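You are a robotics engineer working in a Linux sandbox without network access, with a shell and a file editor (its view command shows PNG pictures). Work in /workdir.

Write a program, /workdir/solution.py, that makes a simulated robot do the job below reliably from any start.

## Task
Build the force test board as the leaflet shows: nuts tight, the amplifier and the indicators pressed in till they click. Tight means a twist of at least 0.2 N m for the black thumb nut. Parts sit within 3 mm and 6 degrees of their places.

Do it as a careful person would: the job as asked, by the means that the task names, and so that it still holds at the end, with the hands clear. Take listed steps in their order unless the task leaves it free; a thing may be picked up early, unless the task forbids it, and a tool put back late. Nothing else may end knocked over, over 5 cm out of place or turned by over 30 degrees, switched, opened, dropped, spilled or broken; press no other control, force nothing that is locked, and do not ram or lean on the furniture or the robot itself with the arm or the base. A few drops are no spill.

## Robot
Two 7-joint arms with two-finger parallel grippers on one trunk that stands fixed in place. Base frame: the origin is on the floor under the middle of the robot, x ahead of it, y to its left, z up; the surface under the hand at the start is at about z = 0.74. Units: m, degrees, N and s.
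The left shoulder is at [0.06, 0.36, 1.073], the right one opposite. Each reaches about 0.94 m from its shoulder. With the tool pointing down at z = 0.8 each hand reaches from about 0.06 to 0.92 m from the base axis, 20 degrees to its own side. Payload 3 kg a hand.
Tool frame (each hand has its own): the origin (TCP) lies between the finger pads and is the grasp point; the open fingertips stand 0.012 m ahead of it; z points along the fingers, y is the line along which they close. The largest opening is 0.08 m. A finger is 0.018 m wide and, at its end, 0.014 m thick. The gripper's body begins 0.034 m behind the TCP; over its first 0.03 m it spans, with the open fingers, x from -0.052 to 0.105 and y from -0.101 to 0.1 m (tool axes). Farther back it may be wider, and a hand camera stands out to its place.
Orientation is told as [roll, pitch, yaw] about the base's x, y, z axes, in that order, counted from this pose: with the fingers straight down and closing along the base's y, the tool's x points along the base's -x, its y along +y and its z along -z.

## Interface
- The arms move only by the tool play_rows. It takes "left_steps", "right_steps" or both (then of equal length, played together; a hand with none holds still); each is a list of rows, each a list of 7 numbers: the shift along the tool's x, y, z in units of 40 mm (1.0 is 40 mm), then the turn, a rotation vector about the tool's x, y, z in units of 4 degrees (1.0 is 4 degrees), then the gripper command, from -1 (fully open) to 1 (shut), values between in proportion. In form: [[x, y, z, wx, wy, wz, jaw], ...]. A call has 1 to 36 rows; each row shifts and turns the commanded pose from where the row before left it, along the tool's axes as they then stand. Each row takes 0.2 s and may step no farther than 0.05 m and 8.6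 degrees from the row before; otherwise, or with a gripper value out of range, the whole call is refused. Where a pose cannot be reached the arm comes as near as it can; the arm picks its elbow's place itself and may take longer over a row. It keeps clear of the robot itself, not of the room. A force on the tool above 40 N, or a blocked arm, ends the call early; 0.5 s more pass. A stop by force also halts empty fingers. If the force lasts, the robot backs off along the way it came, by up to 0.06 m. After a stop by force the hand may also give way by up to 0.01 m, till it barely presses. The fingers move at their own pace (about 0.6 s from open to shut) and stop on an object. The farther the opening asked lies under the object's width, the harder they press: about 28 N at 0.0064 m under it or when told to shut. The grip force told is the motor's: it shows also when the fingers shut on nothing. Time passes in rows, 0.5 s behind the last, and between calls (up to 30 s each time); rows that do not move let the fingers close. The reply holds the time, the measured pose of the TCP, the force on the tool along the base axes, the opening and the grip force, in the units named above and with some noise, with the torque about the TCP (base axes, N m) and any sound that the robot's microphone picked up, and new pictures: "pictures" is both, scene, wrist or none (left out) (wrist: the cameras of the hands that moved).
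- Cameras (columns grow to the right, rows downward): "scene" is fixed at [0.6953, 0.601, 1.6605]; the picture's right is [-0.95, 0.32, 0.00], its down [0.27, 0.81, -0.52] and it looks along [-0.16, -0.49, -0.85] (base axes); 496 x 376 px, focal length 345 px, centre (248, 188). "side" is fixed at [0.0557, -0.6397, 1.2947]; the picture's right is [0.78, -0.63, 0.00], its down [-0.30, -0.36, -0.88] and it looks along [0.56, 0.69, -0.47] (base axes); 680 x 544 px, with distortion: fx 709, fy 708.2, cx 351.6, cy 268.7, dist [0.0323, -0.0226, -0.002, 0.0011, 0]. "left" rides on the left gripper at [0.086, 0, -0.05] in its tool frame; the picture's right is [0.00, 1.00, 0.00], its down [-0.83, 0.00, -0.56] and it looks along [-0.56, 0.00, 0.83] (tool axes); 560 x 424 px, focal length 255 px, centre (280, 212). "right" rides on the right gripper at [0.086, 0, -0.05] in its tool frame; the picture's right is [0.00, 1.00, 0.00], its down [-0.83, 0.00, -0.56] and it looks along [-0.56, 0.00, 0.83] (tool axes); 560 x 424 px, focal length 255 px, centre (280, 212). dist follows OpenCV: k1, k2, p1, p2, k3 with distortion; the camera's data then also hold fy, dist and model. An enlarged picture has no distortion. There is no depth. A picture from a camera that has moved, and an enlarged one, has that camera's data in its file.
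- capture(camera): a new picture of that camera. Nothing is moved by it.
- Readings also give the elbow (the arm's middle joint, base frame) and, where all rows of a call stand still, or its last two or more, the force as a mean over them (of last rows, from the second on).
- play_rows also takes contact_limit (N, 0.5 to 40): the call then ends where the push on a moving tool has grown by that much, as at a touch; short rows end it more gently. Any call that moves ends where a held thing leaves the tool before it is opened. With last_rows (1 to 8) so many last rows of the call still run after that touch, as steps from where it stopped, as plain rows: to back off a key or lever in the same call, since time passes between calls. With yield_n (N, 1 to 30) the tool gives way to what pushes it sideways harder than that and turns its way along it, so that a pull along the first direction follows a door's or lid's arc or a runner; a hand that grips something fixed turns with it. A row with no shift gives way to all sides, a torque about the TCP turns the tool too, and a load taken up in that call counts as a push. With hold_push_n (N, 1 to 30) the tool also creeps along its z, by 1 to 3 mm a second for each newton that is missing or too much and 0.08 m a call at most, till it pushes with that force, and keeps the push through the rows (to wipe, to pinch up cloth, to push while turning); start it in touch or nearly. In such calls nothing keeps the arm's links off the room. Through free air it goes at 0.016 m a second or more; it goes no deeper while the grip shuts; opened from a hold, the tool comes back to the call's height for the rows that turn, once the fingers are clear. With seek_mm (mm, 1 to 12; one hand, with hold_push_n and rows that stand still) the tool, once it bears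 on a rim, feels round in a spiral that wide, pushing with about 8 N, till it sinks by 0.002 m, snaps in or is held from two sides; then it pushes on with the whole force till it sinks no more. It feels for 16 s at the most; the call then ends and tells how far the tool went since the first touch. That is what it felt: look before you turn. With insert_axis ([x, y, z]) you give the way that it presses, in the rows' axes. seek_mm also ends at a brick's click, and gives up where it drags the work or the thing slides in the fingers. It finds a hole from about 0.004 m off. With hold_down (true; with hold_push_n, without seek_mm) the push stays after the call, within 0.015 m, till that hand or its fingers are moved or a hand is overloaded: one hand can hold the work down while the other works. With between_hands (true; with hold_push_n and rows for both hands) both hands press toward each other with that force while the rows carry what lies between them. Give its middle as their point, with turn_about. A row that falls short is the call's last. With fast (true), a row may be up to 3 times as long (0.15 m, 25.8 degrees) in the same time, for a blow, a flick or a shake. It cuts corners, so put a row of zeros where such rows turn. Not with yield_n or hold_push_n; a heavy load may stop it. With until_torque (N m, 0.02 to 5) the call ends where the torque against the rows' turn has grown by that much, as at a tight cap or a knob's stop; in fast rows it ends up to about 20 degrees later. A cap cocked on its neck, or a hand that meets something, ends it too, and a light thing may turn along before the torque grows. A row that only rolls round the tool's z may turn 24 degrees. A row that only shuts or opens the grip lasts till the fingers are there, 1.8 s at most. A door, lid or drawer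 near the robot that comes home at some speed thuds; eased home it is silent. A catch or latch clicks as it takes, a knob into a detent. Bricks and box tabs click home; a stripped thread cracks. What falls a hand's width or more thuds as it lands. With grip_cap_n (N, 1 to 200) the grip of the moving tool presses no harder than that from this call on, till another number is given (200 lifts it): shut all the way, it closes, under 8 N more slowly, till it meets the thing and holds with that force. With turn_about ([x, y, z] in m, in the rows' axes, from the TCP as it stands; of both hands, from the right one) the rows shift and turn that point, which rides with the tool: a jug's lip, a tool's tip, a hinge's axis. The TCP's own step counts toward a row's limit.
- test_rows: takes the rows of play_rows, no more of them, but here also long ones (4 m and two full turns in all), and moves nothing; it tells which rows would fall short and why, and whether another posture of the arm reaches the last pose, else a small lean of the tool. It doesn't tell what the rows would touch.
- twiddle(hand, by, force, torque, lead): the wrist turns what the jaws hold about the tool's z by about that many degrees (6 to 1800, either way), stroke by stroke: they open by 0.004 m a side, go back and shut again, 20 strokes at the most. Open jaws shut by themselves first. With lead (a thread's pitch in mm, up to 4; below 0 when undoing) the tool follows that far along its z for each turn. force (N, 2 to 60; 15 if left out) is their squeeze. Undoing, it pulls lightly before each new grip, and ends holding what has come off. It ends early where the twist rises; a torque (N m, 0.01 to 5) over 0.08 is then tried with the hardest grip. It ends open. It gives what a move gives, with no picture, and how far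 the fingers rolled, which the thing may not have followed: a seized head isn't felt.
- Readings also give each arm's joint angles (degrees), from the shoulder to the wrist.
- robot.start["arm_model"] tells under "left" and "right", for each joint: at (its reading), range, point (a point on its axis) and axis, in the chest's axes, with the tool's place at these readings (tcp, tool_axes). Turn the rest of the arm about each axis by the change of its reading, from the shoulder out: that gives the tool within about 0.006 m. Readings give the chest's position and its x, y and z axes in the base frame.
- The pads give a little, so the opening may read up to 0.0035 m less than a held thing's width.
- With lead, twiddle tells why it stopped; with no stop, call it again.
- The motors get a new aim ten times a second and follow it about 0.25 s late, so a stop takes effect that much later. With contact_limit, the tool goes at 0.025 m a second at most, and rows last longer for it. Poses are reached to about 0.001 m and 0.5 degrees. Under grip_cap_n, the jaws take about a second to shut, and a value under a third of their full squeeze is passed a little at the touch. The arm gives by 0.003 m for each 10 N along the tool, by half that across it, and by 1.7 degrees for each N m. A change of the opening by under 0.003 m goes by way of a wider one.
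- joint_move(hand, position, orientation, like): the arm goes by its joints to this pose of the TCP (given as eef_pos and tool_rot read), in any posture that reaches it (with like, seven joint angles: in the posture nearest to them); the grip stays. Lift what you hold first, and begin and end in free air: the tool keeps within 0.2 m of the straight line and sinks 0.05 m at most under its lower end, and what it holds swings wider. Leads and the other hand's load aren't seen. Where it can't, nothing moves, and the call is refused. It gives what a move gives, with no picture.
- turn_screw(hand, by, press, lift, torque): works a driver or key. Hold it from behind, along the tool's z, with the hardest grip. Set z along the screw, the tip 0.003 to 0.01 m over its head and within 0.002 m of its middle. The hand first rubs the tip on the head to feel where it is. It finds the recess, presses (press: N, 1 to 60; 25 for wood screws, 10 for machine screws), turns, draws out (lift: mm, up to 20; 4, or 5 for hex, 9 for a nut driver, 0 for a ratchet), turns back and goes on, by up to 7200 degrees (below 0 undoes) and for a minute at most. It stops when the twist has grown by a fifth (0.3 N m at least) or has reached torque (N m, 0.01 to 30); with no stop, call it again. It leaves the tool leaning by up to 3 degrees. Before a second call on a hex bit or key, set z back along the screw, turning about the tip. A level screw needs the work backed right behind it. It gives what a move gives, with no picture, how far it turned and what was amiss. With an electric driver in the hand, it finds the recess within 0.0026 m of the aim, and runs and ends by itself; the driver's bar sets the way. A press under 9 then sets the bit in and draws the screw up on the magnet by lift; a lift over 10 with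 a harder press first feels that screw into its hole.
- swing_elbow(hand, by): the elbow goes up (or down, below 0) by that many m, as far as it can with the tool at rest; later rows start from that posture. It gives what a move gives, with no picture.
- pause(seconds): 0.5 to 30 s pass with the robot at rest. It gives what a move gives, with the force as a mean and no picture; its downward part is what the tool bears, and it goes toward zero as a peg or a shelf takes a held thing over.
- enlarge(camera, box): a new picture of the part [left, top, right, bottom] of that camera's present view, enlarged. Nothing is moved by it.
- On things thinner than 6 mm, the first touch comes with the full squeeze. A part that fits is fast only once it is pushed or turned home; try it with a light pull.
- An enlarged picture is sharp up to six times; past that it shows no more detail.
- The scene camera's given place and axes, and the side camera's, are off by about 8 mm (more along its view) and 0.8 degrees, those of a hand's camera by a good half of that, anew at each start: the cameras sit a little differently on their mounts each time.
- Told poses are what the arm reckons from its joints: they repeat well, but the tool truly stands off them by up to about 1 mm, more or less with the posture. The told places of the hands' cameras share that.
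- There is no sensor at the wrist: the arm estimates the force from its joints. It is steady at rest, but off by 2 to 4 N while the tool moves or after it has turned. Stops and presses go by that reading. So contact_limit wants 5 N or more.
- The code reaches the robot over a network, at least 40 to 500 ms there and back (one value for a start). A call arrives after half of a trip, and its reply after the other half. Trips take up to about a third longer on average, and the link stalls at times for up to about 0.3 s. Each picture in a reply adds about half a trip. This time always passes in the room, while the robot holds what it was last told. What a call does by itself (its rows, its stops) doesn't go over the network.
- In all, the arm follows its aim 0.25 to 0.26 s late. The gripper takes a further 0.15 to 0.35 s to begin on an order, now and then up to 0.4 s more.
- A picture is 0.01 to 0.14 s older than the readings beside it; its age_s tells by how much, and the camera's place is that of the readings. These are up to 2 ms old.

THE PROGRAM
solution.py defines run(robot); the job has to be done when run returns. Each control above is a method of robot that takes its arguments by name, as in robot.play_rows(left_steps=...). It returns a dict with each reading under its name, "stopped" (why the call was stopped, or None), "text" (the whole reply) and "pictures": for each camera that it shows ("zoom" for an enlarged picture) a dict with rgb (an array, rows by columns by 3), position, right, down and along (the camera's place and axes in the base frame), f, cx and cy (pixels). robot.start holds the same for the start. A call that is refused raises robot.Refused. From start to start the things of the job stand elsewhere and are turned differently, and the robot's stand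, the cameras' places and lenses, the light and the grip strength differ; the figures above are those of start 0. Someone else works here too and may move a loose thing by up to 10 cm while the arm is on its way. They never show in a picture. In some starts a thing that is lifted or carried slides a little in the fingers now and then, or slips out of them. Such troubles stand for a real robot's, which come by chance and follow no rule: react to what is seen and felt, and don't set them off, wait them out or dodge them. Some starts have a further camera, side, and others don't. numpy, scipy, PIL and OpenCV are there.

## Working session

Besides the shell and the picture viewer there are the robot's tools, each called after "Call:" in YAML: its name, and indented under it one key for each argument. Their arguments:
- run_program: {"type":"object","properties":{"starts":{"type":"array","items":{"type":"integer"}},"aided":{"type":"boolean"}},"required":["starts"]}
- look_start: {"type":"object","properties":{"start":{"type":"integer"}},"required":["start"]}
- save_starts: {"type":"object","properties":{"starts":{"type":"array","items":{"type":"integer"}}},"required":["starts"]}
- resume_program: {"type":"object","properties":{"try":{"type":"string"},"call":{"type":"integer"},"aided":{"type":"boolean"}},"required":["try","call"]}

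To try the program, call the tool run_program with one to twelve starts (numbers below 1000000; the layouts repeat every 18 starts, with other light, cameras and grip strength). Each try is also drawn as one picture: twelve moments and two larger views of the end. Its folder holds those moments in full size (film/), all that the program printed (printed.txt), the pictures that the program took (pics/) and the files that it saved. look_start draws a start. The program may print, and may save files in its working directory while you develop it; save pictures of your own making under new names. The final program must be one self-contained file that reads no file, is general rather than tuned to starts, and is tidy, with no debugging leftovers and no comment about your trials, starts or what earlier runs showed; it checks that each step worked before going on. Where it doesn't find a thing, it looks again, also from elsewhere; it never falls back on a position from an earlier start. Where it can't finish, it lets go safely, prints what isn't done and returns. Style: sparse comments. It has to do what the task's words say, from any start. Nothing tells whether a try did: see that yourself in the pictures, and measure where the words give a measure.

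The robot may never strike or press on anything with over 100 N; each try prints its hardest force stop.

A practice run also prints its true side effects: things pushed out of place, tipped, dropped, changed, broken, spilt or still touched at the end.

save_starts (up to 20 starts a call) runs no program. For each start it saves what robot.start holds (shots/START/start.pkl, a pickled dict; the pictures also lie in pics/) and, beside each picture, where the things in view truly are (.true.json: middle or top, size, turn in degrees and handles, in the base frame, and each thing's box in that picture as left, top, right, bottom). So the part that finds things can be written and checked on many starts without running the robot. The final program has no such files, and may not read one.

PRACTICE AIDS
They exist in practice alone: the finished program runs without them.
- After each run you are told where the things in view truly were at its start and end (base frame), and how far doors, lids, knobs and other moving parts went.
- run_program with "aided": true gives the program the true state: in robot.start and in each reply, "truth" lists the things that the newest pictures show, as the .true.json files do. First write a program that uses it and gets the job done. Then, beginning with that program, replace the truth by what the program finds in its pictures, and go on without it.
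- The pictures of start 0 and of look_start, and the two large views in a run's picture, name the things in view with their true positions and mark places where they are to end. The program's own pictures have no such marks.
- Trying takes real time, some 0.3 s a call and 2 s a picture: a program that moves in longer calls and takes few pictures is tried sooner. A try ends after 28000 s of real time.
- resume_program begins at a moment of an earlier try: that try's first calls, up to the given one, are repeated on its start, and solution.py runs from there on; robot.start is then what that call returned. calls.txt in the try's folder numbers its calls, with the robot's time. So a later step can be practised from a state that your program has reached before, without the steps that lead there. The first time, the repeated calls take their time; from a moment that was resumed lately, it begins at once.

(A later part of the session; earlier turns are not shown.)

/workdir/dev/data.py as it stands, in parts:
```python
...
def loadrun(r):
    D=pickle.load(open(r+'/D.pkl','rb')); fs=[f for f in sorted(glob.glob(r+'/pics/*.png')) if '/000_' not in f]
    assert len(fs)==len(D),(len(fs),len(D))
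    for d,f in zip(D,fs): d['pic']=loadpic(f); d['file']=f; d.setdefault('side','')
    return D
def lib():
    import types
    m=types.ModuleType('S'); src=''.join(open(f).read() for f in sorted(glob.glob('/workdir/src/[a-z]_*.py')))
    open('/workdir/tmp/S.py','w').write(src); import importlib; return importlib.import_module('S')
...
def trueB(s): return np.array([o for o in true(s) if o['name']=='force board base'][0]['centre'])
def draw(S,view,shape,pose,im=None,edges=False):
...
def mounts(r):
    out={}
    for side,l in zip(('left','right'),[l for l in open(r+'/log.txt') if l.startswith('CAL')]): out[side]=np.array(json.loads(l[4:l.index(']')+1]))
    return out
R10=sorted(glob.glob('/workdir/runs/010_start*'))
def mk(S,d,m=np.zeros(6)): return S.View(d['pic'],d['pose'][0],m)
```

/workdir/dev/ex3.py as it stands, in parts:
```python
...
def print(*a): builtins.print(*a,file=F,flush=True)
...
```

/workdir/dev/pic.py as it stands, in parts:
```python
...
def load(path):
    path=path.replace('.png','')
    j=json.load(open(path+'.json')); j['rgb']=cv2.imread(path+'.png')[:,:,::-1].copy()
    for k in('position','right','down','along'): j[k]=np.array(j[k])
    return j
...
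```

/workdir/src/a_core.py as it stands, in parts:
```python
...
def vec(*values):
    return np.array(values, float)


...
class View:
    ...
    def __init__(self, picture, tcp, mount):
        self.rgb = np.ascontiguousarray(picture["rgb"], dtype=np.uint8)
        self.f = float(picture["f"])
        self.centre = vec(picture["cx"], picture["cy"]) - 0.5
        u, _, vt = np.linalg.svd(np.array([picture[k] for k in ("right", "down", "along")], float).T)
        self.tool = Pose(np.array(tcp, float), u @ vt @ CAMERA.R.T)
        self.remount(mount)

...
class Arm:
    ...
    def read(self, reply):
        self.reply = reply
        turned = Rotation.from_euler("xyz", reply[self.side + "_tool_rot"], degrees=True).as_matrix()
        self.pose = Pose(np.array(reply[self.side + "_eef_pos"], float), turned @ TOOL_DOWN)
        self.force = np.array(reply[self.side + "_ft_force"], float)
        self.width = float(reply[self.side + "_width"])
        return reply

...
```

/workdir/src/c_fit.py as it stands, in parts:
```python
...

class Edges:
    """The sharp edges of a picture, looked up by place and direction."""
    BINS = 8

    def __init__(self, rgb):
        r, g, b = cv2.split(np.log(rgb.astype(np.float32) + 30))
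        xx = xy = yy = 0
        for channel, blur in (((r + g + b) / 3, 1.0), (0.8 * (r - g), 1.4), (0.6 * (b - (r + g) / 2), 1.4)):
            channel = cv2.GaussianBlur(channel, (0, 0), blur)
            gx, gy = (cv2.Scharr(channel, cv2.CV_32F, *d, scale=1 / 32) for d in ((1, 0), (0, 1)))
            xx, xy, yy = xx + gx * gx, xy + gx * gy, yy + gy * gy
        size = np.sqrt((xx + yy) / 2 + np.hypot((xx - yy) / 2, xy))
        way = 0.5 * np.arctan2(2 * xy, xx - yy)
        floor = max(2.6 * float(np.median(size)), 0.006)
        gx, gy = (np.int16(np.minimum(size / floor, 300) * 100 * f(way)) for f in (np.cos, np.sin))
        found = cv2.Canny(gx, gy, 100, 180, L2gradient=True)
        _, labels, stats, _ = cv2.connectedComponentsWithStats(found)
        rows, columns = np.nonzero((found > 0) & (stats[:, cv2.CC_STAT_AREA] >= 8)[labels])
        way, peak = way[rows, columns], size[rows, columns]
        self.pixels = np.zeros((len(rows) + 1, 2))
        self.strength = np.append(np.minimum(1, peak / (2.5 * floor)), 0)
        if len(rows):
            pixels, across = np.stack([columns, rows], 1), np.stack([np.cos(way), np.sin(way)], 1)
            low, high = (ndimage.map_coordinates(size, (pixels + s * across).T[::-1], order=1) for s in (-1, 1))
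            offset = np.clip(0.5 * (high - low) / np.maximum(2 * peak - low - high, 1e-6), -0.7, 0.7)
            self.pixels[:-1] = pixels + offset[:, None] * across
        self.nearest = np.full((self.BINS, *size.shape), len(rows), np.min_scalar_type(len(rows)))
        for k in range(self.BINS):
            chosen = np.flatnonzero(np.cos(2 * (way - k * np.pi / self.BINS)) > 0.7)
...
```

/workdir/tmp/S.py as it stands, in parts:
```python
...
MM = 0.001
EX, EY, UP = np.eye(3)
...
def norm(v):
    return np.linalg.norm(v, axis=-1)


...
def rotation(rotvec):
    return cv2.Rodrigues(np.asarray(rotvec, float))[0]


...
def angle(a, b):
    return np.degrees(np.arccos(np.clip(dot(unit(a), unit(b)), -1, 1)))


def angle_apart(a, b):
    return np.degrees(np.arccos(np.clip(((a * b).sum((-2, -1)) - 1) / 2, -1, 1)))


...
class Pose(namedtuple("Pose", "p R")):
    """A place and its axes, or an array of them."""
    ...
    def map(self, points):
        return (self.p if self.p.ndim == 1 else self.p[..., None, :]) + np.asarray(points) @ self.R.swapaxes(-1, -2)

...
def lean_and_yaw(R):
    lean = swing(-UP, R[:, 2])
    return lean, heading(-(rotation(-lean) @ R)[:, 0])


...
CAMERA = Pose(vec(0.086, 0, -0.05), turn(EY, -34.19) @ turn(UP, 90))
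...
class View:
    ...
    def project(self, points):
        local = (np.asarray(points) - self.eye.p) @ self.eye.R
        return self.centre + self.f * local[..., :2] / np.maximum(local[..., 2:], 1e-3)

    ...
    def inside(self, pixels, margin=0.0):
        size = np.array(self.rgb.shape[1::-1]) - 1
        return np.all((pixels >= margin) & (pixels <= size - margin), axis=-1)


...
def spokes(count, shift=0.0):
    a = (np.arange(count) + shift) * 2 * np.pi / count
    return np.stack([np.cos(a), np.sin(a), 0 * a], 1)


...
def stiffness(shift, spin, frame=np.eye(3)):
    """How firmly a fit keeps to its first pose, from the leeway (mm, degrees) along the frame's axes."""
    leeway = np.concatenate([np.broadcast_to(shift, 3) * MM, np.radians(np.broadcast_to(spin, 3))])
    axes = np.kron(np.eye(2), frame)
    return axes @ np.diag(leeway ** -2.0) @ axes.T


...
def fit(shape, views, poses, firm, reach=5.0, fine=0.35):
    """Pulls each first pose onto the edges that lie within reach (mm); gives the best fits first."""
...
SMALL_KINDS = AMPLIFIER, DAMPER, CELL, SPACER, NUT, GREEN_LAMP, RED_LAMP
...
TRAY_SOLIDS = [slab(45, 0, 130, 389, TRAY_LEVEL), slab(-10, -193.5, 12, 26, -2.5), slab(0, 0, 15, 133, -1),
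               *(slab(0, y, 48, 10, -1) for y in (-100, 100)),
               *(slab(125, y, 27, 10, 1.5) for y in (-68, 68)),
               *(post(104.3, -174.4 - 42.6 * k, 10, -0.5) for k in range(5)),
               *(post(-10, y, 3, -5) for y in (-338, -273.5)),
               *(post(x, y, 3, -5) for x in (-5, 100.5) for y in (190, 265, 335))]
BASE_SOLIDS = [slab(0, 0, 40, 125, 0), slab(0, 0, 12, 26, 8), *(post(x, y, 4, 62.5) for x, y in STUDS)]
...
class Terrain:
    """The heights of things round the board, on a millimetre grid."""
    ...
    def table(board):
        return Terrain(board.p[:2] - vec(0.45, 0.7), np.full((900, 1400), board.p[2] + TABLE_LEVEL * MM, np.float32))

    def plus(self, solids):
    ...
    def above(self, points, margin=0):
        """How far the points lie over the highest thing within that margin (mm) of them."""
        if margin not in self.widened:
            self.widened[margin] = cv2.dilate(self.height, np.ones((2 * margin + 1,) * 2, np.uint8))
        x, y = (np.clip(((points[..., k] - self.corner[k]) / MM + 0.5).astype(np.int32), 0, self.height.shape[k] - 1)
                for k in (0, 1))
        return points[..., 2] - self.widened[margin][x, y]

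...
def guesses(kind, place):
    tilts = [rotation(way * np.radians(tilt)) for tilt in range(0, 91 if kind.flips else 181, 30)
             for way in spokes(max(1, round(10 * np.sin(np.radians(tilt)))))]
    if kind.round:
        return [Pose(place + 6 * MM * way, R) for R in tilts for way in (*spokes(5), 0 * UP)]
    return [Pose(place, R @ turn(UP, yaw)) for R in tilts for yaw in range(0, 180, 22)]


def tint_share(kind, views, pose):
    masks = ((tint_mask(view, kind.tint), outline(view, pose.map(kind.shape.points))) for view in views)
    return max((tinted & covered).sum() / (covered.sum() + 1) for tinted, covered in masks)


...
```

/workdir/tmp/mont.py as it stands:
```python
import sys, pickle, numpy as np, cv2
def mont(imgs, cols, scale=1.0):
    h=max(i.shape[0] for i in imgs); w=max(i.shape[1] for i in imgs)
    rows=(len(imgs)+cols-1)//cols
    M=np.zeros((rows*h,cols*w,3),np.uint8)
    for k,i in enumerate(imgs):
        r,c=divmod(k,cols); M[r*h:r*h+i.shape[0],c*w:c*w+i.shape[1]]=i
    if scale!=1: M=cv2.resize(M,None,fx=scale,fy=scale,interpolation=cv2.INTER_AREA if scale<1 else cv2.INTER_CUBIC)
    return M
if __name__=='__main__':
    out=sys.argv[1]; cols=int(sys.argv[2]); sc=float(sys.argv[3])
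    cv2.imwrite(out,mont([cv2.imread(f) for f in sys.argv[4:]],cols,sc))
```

View /workdir/tmp/m.png

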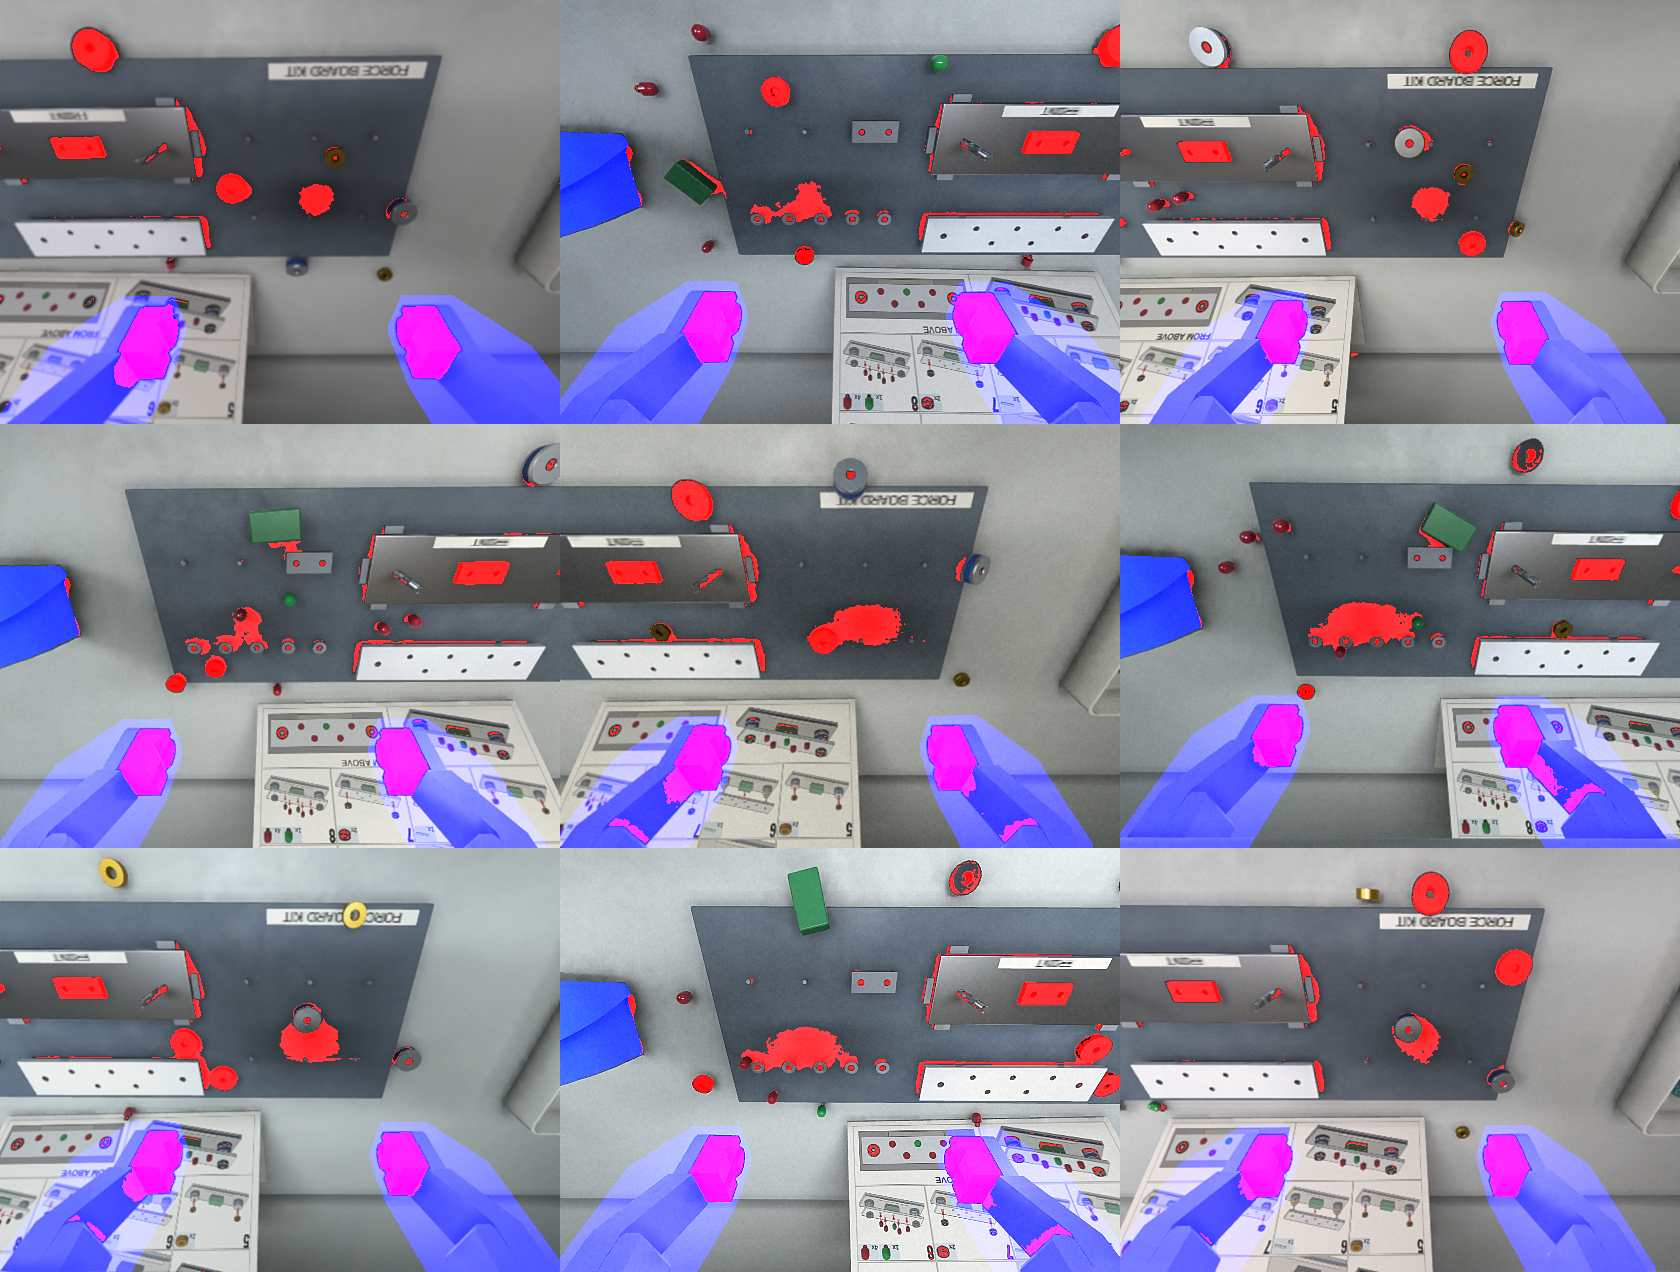

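```bash
cd /workdir && sed -i 's/return \[Pose(place + 6 \* MM \* way, R)/return [Pose(place + 0.5 * kind.radius * way, R)/' src/e_see.py && cat > dev/t_part.py <<'E'
import sys,time; sys.path.insert(0,'/workdir/dev')
from data import *
S=lib(); np.set_printoptions(precision=1,suppress=True,linewidth=200)
from S import *
M=pickle.load(open('/workdir/tmp/mounts.pkl','rb')); rng=np.random.default_rng(0); ims=[]; ok={}
only=sys.argv[1:]
for r in R10:
    s=int(r[-2:]); D=loadrun(r); P=[d for d in D if d['tag']=='part']; B=trueB(s); B[2]=.7605; tray=Pose(B,np.eye(3))
    G=Terrain.table(tray).plus([tray.map(x) for x in TRAY_SOLIDS+BASE_SOLIDS])
    for a,b,e in zip(P[::3],P[1::3],P[2::3]):
        o=a['o']; c=np.array(o['centre']); K=[k for k in SMALL_KINDS if k.name in o['name']][0]
        if only and o['name'].split()[-1] not in only: continue
        V=[mk(S,d,M[s,d['side']]) for d in(a,b,e)]
        if not all(v.inside(v.project(c),40) for v in V): continue
        seed=c+rng.normal(size=3)*2*MM; out=[]; bad=False
        for W in (V[:2],V):
            F=fit(K.shape,W,guesses(K,seed),stiffness(30,90)); f=F[0]
            tilt=angle(f.pose.axis,UP); tilt=min(tilt,180-tilt) if K.flips else tilt
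            other=[g for g in F if angle(g.pose.axis,f.pose.axis)>15 and (not K.flips or angle(g.pose.axis,f.pose.axis)<165)]
            bad|=abs(tilt-o['tilt'])>4 or norm(f.pose.p-c)>0.004
            out.append('t%.1f %s s%.2f/%.2f h%.1f tint%.2f'%(tilt,(f.pose.p-c)*1e3,f.score,other[0].score if other else 0,G.above(f.pose.map(K.shape.points)).min()*1e3,tint_share(K,W,f.pose)))
        if bad or o['tilt']>40 or f.score<.6: print(s,K.name[-6:],o['tilt'],*out,'BAD' if bad else '',sep=' | ')
        ok.setdefault(K.name,[]).append(f.score)
        if bad: ims+=[draw(S,v,K.shape,f.pose,edges=True)[40:-40,100:-100] for v in V]
for k,v in ok.items(): print(k,len(v),np.int32(np.sort(v)*100))
if ims: cv2.imwrite('/workdir/tmp/m.png',mont(ims[:24],6,0.8))
E
rm -f tmp/m.png; python3 dev/t_part.py
```

```text
37 | icator | 90 | t100.7 [ 0.5 -0.  -0.8] s0.60/0.55 h-1.8 tint0.57 | t78.7 [ 0.8 -0.3 -1.5] s0.55/0.54 h-2.0 tint0.56 | BAD
41 | d cell | 34 | t35.5 [ 0.  -1.3  0.8] s0.63/0.41 h0.9 tint0.12 | t30.2 [ 0.3 -1.4  0.5] s0.41/0.36 h0.3 tint0.26 | 
41 | mb nut | 0 | t12.1 [-1.1 -0.8 -0.1] s0.46/0.42 h-1.7 tint0.96 | t2.1 [0.4 0.7 2.3] s0.41/0.40 h2.2 tint0.96 | BAD
41 | mb nut | 180 | t5.9 [-0.3 -1.3 -2.6] s0.78/0.68 h-3.3 tint0.93 | t5.3 [-0.1 -1.1 -3.5] s0.79/0.70 h-4.1 tint0.94 | BAD
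41 | lifier | 0 | t8.5 [ 1.  -0.8 -1.1] s0.61/0.42 h-2.3 tint0.99 | t2.1 [-0.5 -0.6  0. ] s0.66/0.39 h-0.6 tint0.98 | BAD
42 | d cell | 0 | t0.7 [-0.1 -0.1  0.4] s0.60/0.46 h0.7 tint0.09 | t1.8 [-0.3 -0.5  0.7] s0.57/0.45 h0.7 tint0.09 | 
42 | icator | 146 | t146.9 [-0.3 -0.7  0. ] s0.78/0.58 h0.1 tint0.49 | t146.9 [-0.5 -0.6  0.3] s0.75/0.54 h0.3 tint0.48 | 
43 | spacer | 90 | t89.4 [ 1.2  1.4 -3.2] s0.52/0.43 h-3.1 tint0.82 | t89.5 [ 1.6 -0.9 -0.3] s0.44/0.36 h-0.2 tint0.89 | 
43 | icator | 0 | t76.5 [ 1.7 -5.9 -3.1] s0.63/0.63 h0.4 tint0.73 | t3.8 [ 1.3 -0.8 -1.3] s0.67/0.51 h-1.4 tint0.75 | BAD
43 | icator | 90 | t90.8 [ 0.5 -0.4  0.5] s0.80/0.57 h0.6 tint0.82 | t91.7 [ 0.9 -0.3 -0.2] s0.82/0.58 h-0.2 tint0.82 | 
46 | icator | 90 | t89.0 [ 0.4 -0.3  0.6] s0.84/0.55 h0.7 tint0.68 | t90.3 [ 0.2 -0.3  0.4] s0.84/0.52 h0.5 tint0.68 | 
47 | lifier | 90 | t90.3 [ 0.3 -0.2 -0.9] s0.77/0.38 h-0.6 tint0.97 | t89.9 [ 0.3 -0.3 -1.1] s0.74/0.38 h-0.6 tint0.97 | 
47 | mb nut | 48 | t47.7 [-0.2  0.9 -1.4] s0.74/0.37 h-1.3 tint0.97 | t45.3 [ 0.2  0.6 -2. ] s0.55/0.43 h-1.8 tint0.97 | 
47 | icator | 0 | t0.3 [ 0.5  0.1 -1.2] s0.81/0.59 h-1.2 tint0.93 | t12.9 [-0.3  1.  -0.8] s0.68/0.65 h-1.0 tint0.88 | BAD
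47 | mb nut | 0 | t16.2 [ 1.4  0.9 -1.7] s0.50/0.46 h-3.8 tint0.96 | t7.4 [ 0.4  1.  -1.3] s0.62/0.46 h-2.2 tint0.97 | BAD
brass spacer 6 [43 69 80 81 86 91]
load cell 9 [41 57 78 81 81 84 84 84 86]
rubber damper 10 [70 71 73 73 73 74 77 82 85 91]
red indicator 8 [54 67 68 75 79 85 86 88]
thumb nut 10 [41 55 62 65 72 78 78 80 81 82]
amplifier 5 [65 66 74 78 81]
green indicator 3 [80 81 84]
```

View /workdir/tmp/m.png

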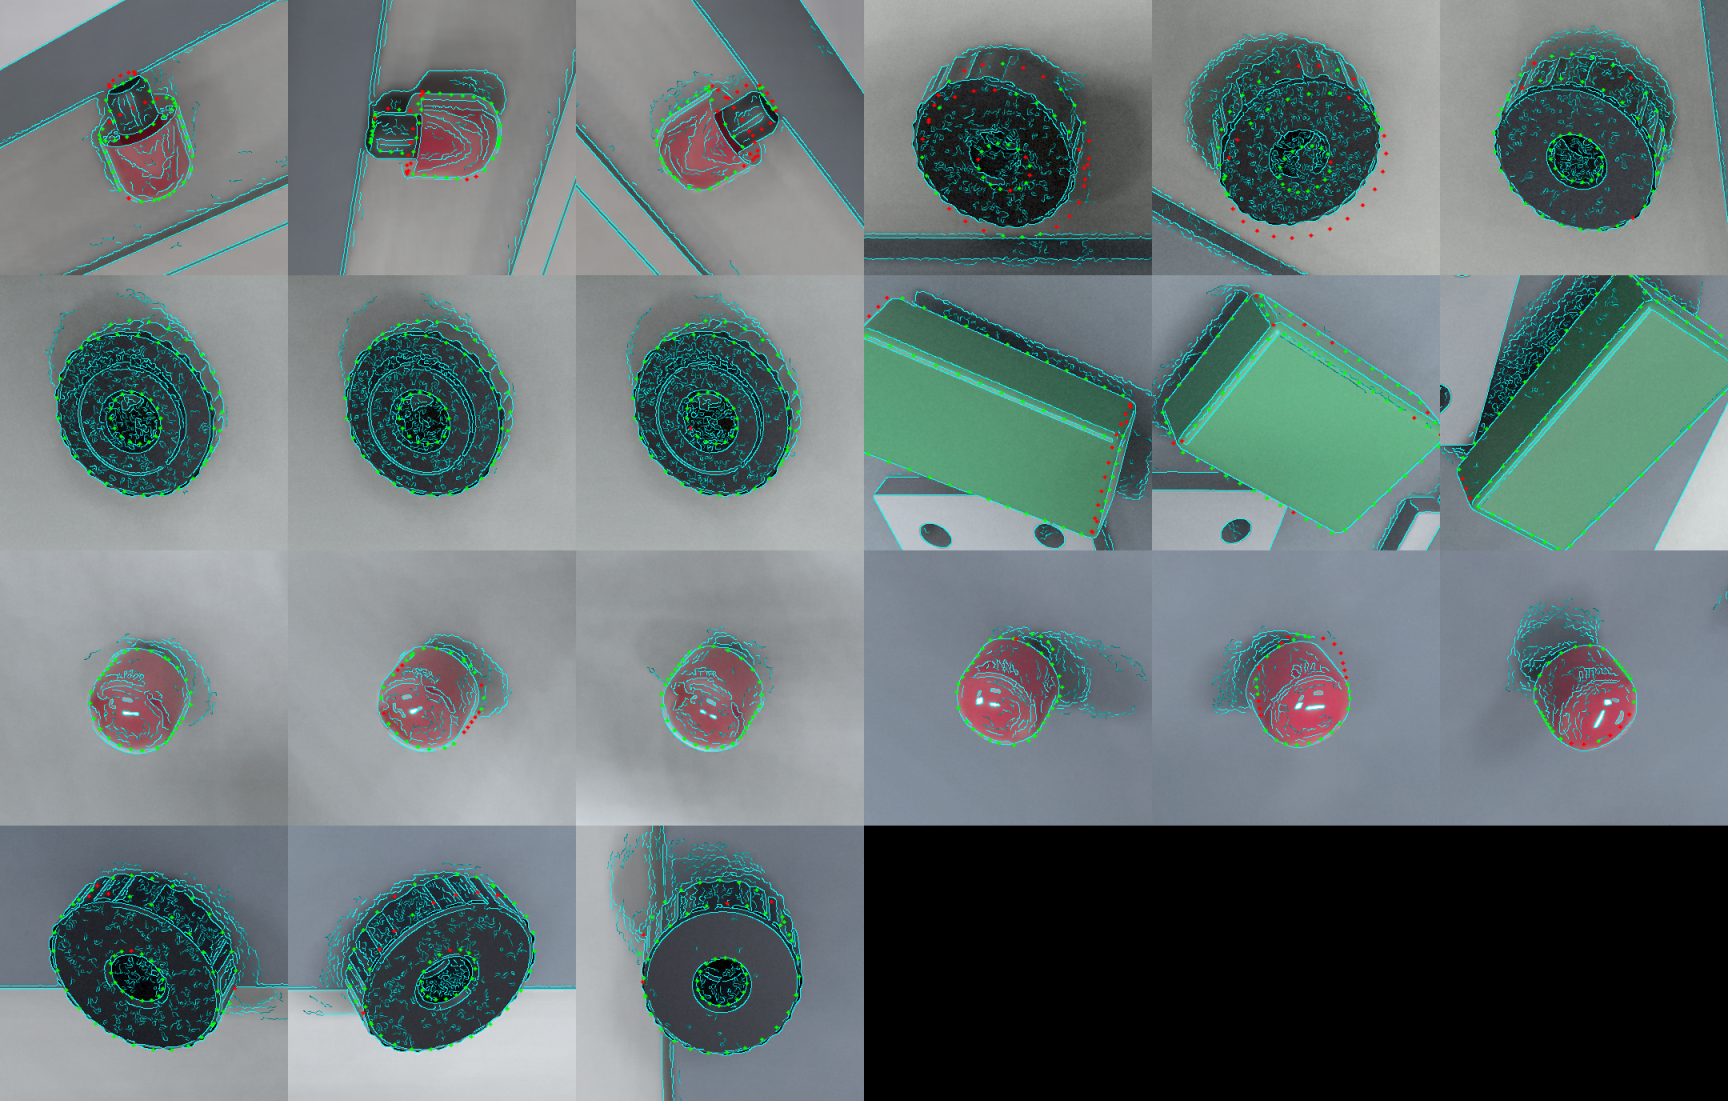

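```bash
cd /workdir && grep -n "part right" runs/010_start41/log.txt | head -24; python3 - <<'E'
import sys; sys.path.insert(0,'/workdir/dev')
from data import *
S=lib(); from S import *
np.set_printoptions(precision=2,suppress=True,linewidth=200)
M=pickle.load(open('/workdir/tmp/mounts.pkl','rb'))
D=loadrun(R10[2]); 
for d in D:
    if d['tag']=='part' and 'nut' in d['o']['name']:
        v=mk(S,d,M[41,d['side']]); print(d['n'],d['o']['centre'],d['pic'].get('age_s'),v.tool.p,lean_and_yaw(v.tool.R)[1],angle(v.tool.axis,-UP),'rot diff',angle_apart(v.tool.R,d['pose'][1]),np.array(d['pic']['position'])-(v.tool@CAMERA).p,v.f,v.centre)
print({k:np.r_[m[:3]*1e3,np.degrees(m[3:])] for k,m in M.items() if k[0]==41})
E
```

```text
52:part right t 145.4 None [0.6478, -0.142, 0.9019] [-0.3383, 0.2904, -0.1952]
53:part right t 148.0 None [0.6015, -0.1531, 0.9022] [0.1291, -0.35, 0.0448]
54:part right t 151.4 None [0.6441, -0.1548, 0.9002] [0.08, 0.0304, -0.0131]
55:part right t 153.9 None [0.8013, -0.1383, 0.9066] [0.0351, -0.2661, 0.2284]
56:part right t 155.9 None [0.8011, -0.1383, 0.9062] [-0.1249, -0.2661, -0.0916]
57:part right t 157.9 None [0.8011, -0.1383, 0.9062] [-0.1249, -0.2661, -0.0916]
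58:part right t 161.9 None [0.7646, -0.015, 0.9121] [0.3017, 0.2904, -0.0352]
59:part right t 164.4 None [0.7824, -0.152, 0.925] [-0.2004, 0.2896, -0.1977]
60:part right t 167.8 None [0.8094, -0.1106, 0.9253] [-0.2751, -0.028, 0.0423]
61:part right t 172.1 None [0.6002, 0.1197, 0.9135] [-0.0183, 0.0504, 0.2848]
62:part right t 174.8 None [0.5997, -0.0651, 0.9125] [-0.4183, 0.4296, -0.5152]
63:part right t 179.0 None [0.6884, 0.0309, 0.9131] [-0.1896, -0.2583, -0.0352]
24 [0.531, 0.103, 0.747] 0.019 [0.53 0.15 0.91] 0.14680772384512486 14.816320635379256 rot diff 0.10497464370256818 [0. 0. 0.] 1407.8 [655.5 762.1]
25 [0.531, 0.103, 0.747] 0.045 [0.55 0.06 0.91] 30.1522793038362 14.823901004366482 rot diff 0.09365777483765513 [-0.  0.  0.] 1410.6 [-44.2 756.6]
26 [0.531, 0.103, 0.747] 0.04 [0.58 0.11 0.91] -90.04143818894414 15.109199423784744 rot diff 0.188250948720407 [0. 0. 0.] 1403.3 [665.6 757.3]
42 [0.851, -0.178, 0.747] 0.019 [ 0.8  -0.14  0.91] 90.2190280871129 0.16786228291065938 rot diff 0.1701998576182639 [ 0.  0. -0.] 1433.0 [627.4 802. ]
43 [0.851, -0.178, 0.747] 0.038 [ 0.8  -0.14  0.91] 90.2206353960163 0.16956880672634647 rot diff 0.17300294085288445 [0. 0. 0.] 1429.2 [628.7 799.9]
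44 [0.851, -0.178, 0.747] 0.024 [ 0.8  -0.14  0.91] 90.22350000794934 0.16956450616221655 rot diff 0.17501011426323462 [0. 0. 0.] 1429.2 [628.7 799.9]
{(41, 'left'): array([ 4.66, -3.64, -1.42, -0.45, -0.  ,  0.07]), (41, 'right'): array([ 0.41,  3.91, -4.87,  0.01,  0.07, -0.19])}
```

```bash
cd /workdir && python3 - <<'E'
p='/workdir/src/a_core.py'; s=open(p).read()
s=s.replace('''        self.rgb = np.ascontiguousarray(picture["rgb"], dtype=np.uint8)
        self.f = float(picture["f"])
        self.centre = vec(picture["cx"], picture["cy"]) - 0.5
''','''        shrink = 0.5 if picture["f"] > 800 else 1.0
        self.rgb = cv2.resize(np.uint8(picture["rgb"]), None, fx=shrink, fy=shrink, interpolation=cv2.INTER_AREA)
        self.f = float(picture["f"]) * shrink
        self.centre = vec(picture["cx"], picture["cy"]) * shrink - 0.5
''')
open(p,'w').write(s)
p='/workdir/src/c_fit.py'; s=open(p).read()
s=s.replace('''        floor = max(2.6 * float(np.median(size)), 0.006)
''','''        floor = max(2.0 * float(np.median(size)), 0.006)
        size = np.maximum(size - SOFT * cv2.GaussianBlur(size, (0, 0), 3), 0)
''').replace("+ 30))\n        xx","+ OFFS))\n        xx").replace("class Edges:","import os; SOFT=float(os.environ.get('SOFT',0.7)); OFFS=float(os.environ.get('OFFS',40)); SAT=float(os.environ.get('SAT',2.5))\nclass Edges:").replace("peak / (2.5 * floor)","peak / (SAT * floor)")
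open(p,'w').write(s)
E
rm -f tmp/m.png; python3 dev/t_part.py
```

```text
37 | icator | 90 | t92.0 [ 0.  -0.  -0.7] s0.74/0.60 h-0.7 tint0.55 | t92.4 [ 0.1  0.  -0.5] s0.70/0.54 h-0.6 tint0.55 | 
41 | icator | 0 | t6.4 [ 0.5 -0.4 -1.7] s0.82/0.57 h-1.9 tint0.74 | t4.2 [ 0.3 -0.3 -1.6] s0.77/0.55 h-1.7 tint0.73 | BAD
41 | mb nut | 180 | t178.2 [-0.2 -1.   1.4] s0.70/0.64 h1.3 tint0.93 | t178.4 [-0.3 -1.1  1.5] s0.72/0.67 h1.5 tint0.92 | 
41 | lifier | 0 | t8.6 [ 0.8 -1.  -0.9] s0.63/0.43 h-2.3 tint0.99 | t2.2 [-0.7 -0.5 -0.1] s0.66/0.41 h-0.7 tint0.98 | BAD
42 | icator | 146 | t148.9 [ 0.1 -0.7 -0.2] s0.74/0.51 h-0.3 tint0.48 | t149.7 [-0.1 -0.5  0.2] s0.72/0.51 h0.1 tint0.48 | 
43 | spacer | 90 | t88.5 [-0.4 -0.5 -0.5] s0.73/0.49 h-0.5 tint0.80 | t80.5 [ 2.4 -0.2  0.4] s0.44/0.43 h-0.0 tint0.89 | BAD
43 | icator | 0 | t8.4 [ 0.7 -1.  -0.5] s0.85/0.64 h-0.7 tint0.74 | t7.4 [ 0.6 -0.8 -0.4] s0.79/0.47 h-0.6 tint0.74 | BAD
43 | icator | 90 | t92.1 [ 1.  -0.2 -0.1] s0.79/0.58 h-0.2 tint0.81 | t92.0 [ 0.8 -0.2 -0.2] s0.81/0.63 h-0.3 tint0.80 | 
46 | icator | 0 | t6.9 [ 1.2 -0.8 -0.5] s0.85/0.63 h-0.7 tint0.86 | t5.1 [ 1.1 -0.3 -0.1] s0.81/0.59 h-0.3 tint0.85 | BAD
46 | icator | 90 | t92.2 [ 0.4 -0.7  1. ] s0.93/0.59 h0.9 tint0.66 | t91.6 [ 0.1 -0.3  0.3] s0.80/0.60 h0.3 tint0.66 | 
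47 | icator | 0 | t4.0 [ 0.6 -0.2 -1.4] s0.94/0.69 h-1.6 tint0.92 | t4.8 [ 0.4  0.1 -1. ] s0.80/0.54 h-1.1 tint0.92 | BAD
47 | lifier | 90 | t91.0 [ 0.2 -0.  -0.4] s0.85/0.47 h-0.2 tint0.97 | t90.3 [ 0.4 -0.2 -1. ] s0.75/0.37 h-0.5 tint0.96 | 
47 | mb nut | 48 | t49.0 [-0.4  0.4 -0.5] s0.69/0.35 h-0.7 tint0.97 | t48.5 [-0.3 -0.1 -0.2] s0.65/0.41 h-0.2 tint0.96 | 
47 | icator | 0 | t1.4 [ 0.5  0.2 -1.3] s0.84/0.59 h-1.3 tint0.91 | t11.9 [-0.3  1.  -0.8] s0.69/0.69 h-1.0 tint0.87 | BAD
52 | icator | 0 | t5.7 [ 1.1  0.2 -1.8] s0.88/0.58 h-2.0 tint0.78 | t4.0 [ 0.2  0.4 -0.8] s0.79/0.49 h-0.9 tint0.76 | BAD
brass spacer 6 [43 72 82 83 83 89]
load cell 9 [73 75 76 78 78 80 80 81 83]
rubber damper 10 [65 74 75 75 75 76 77 78 83 87]
red indicator 8 [68 70 72 76 78 78 80 83]
thumb nut 10 [61 64 66 68 70 71 72 72 75 75]
amplifier 5 [66 70 75 78 88]
green indicator 3 [79 80 80]
```

View /workdir/tmp/m.png

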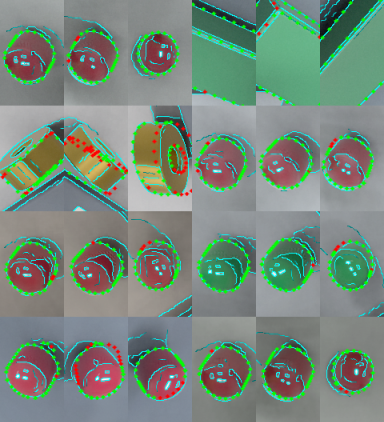

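```bash
cd /workdir && python3 - <<'E'
import sys; sys.path.insert(0,'/workdir/dev')
from data import *
S=lib(); from S import *
np.set_printoptions(precision=2,suppress=True,linewidth=200)
M=pickle.load(open('/workdir/tmp/mounts.pkl','rb'))
for r in (R10[4],R10[6]):
  s=int(r[-2:]); D=loadrun(r)
  for d in D:
    if d['tag']=='part' and ('spacer' in d['o']['name'] or 'indic' in d['o']['name']):
        v=mk(S,d,M[s,d['side']]); K=[k for k in SMALL_KINDS if k.name in d['o']['name']][0]; c=np.array(d['o']['centre'])
        t=d['o']['tilt']; Rs=[rotation(w*np.radians(t)) for w in spokes(12 if 0<t<180 else 1)]
        f=fit(K.shape,[v],[Pose(c,R) for R in Rs],stiffness((3,3,.01),.1 if t==0 else 5),reach=3)[0]
        print(s,d['n'],d['side'],K.name[:9],d['pic'].get('age_s'),'yaw %4.0f tilt %2.0f'%(lean_and_yaw(v.tool.R)[1],angle(v.tool.axis,-UP)),'rot diff %.2f'%angle_apart(v.tool.R,d['pose'][1]),(np.array(d['pic']['position'])-(v.tool@CAMERA).p)*1e3,'fit',(f.pose.p-c)*1e3,'%.2f'%f.score)
E
```

```text
43 21 left brass spa 0.02 yaw  -30 tilt 15 rot diff 0.04 [-0.57  0.17  0.85] fit [-0.27 -0.11  0.  ] 0.81
43 22 left brass spa 0.034 yaw   30 tilt 15 rot diff 0.08 [-0.63  0.05  1.06] fit [-0.55 -0.98 -0.  ] 0.78
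43 23 left brass spa 0.022 yaw  -90 tilt 15 rot diff 0.13 [-0.49  0.59  0.93] fit [ 0.24 -0.42 -0.  ] 0.87
43 36 right red indic 0.046 yaw    0 tilt 15 rot diff 0.08 [-1.77  0.56 -0.06] fit [ 0.39 -0.19 -0.  ] 0.60
43 37 right red indic 0.019 yaw  -30 tilt 15 rot diff 0.14 [-1.72  0.82  0.48] fit [ 0.31 -0.21 -0.  ] 0.70
43 38 right red indic 0.033 yaw   30 tilt 15 rot diff 0.05 [-1.96  0.49  0.22] fit [ 0.04 -0.01 -0.  ] 0.57
43 48 right green ind 0.05 yaw  -30 tilt 15 rot diff 0.09 [-2.07  0.88  0.22] fit [ 0.85 -0.11 -0.  ] 0.78
43 49 right green ind 0.018 yaw   90 tilt 15 rot diff 0.09 [-1.91 -0.26  0.12] fit [ 0.76 -0.19  0.  ] 0.61
43 50 right green ind 0.018 yaw  -60 tilt 15 rot diff 0.11 [-1.87  0.75  0.19] fit [ 0.37  0.11 -0.  ] 0.80
47 30 right green ind 0.038 yaw   -0 tilt 15 rot diff 0.07 [-0.98  2.29 -0.09] fit [-0.13  0.65 -0.  ] 0.75
47 31 right green ind 0.037 yaw  -30 tilt 15 rot diff 0.07 [-1.18  2.41  0.43] fit [ 0.15  1.13 -0.  ] 0.80
47 32 right green ind 0.042 yaw   60 tilt  0 rot diff 0.06 [-0.76  1.93  0.  ] fit [-0.52  0.55 -0.  ] 0.80
47 39 right red indic 0.037 yaw    0 tilt 15 rot diff 0.04 [-0.98  2.    0.08] fit [-0.5   0.96 -0.  ] 0.88
47 40 right red indic 0.042 yaw    0 tilt 15 rot diff 0.05 [-1.07  2.45  0.23] fit [ 0.17 -0.36 -0.  ] 0.89
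47 41 right red indic 0.04 yaw   90 tilt 15 rot diff 0.02 [-0.91  1.5   0.09] fit [ 0.17  0.71 -0.  ] 0.92
```

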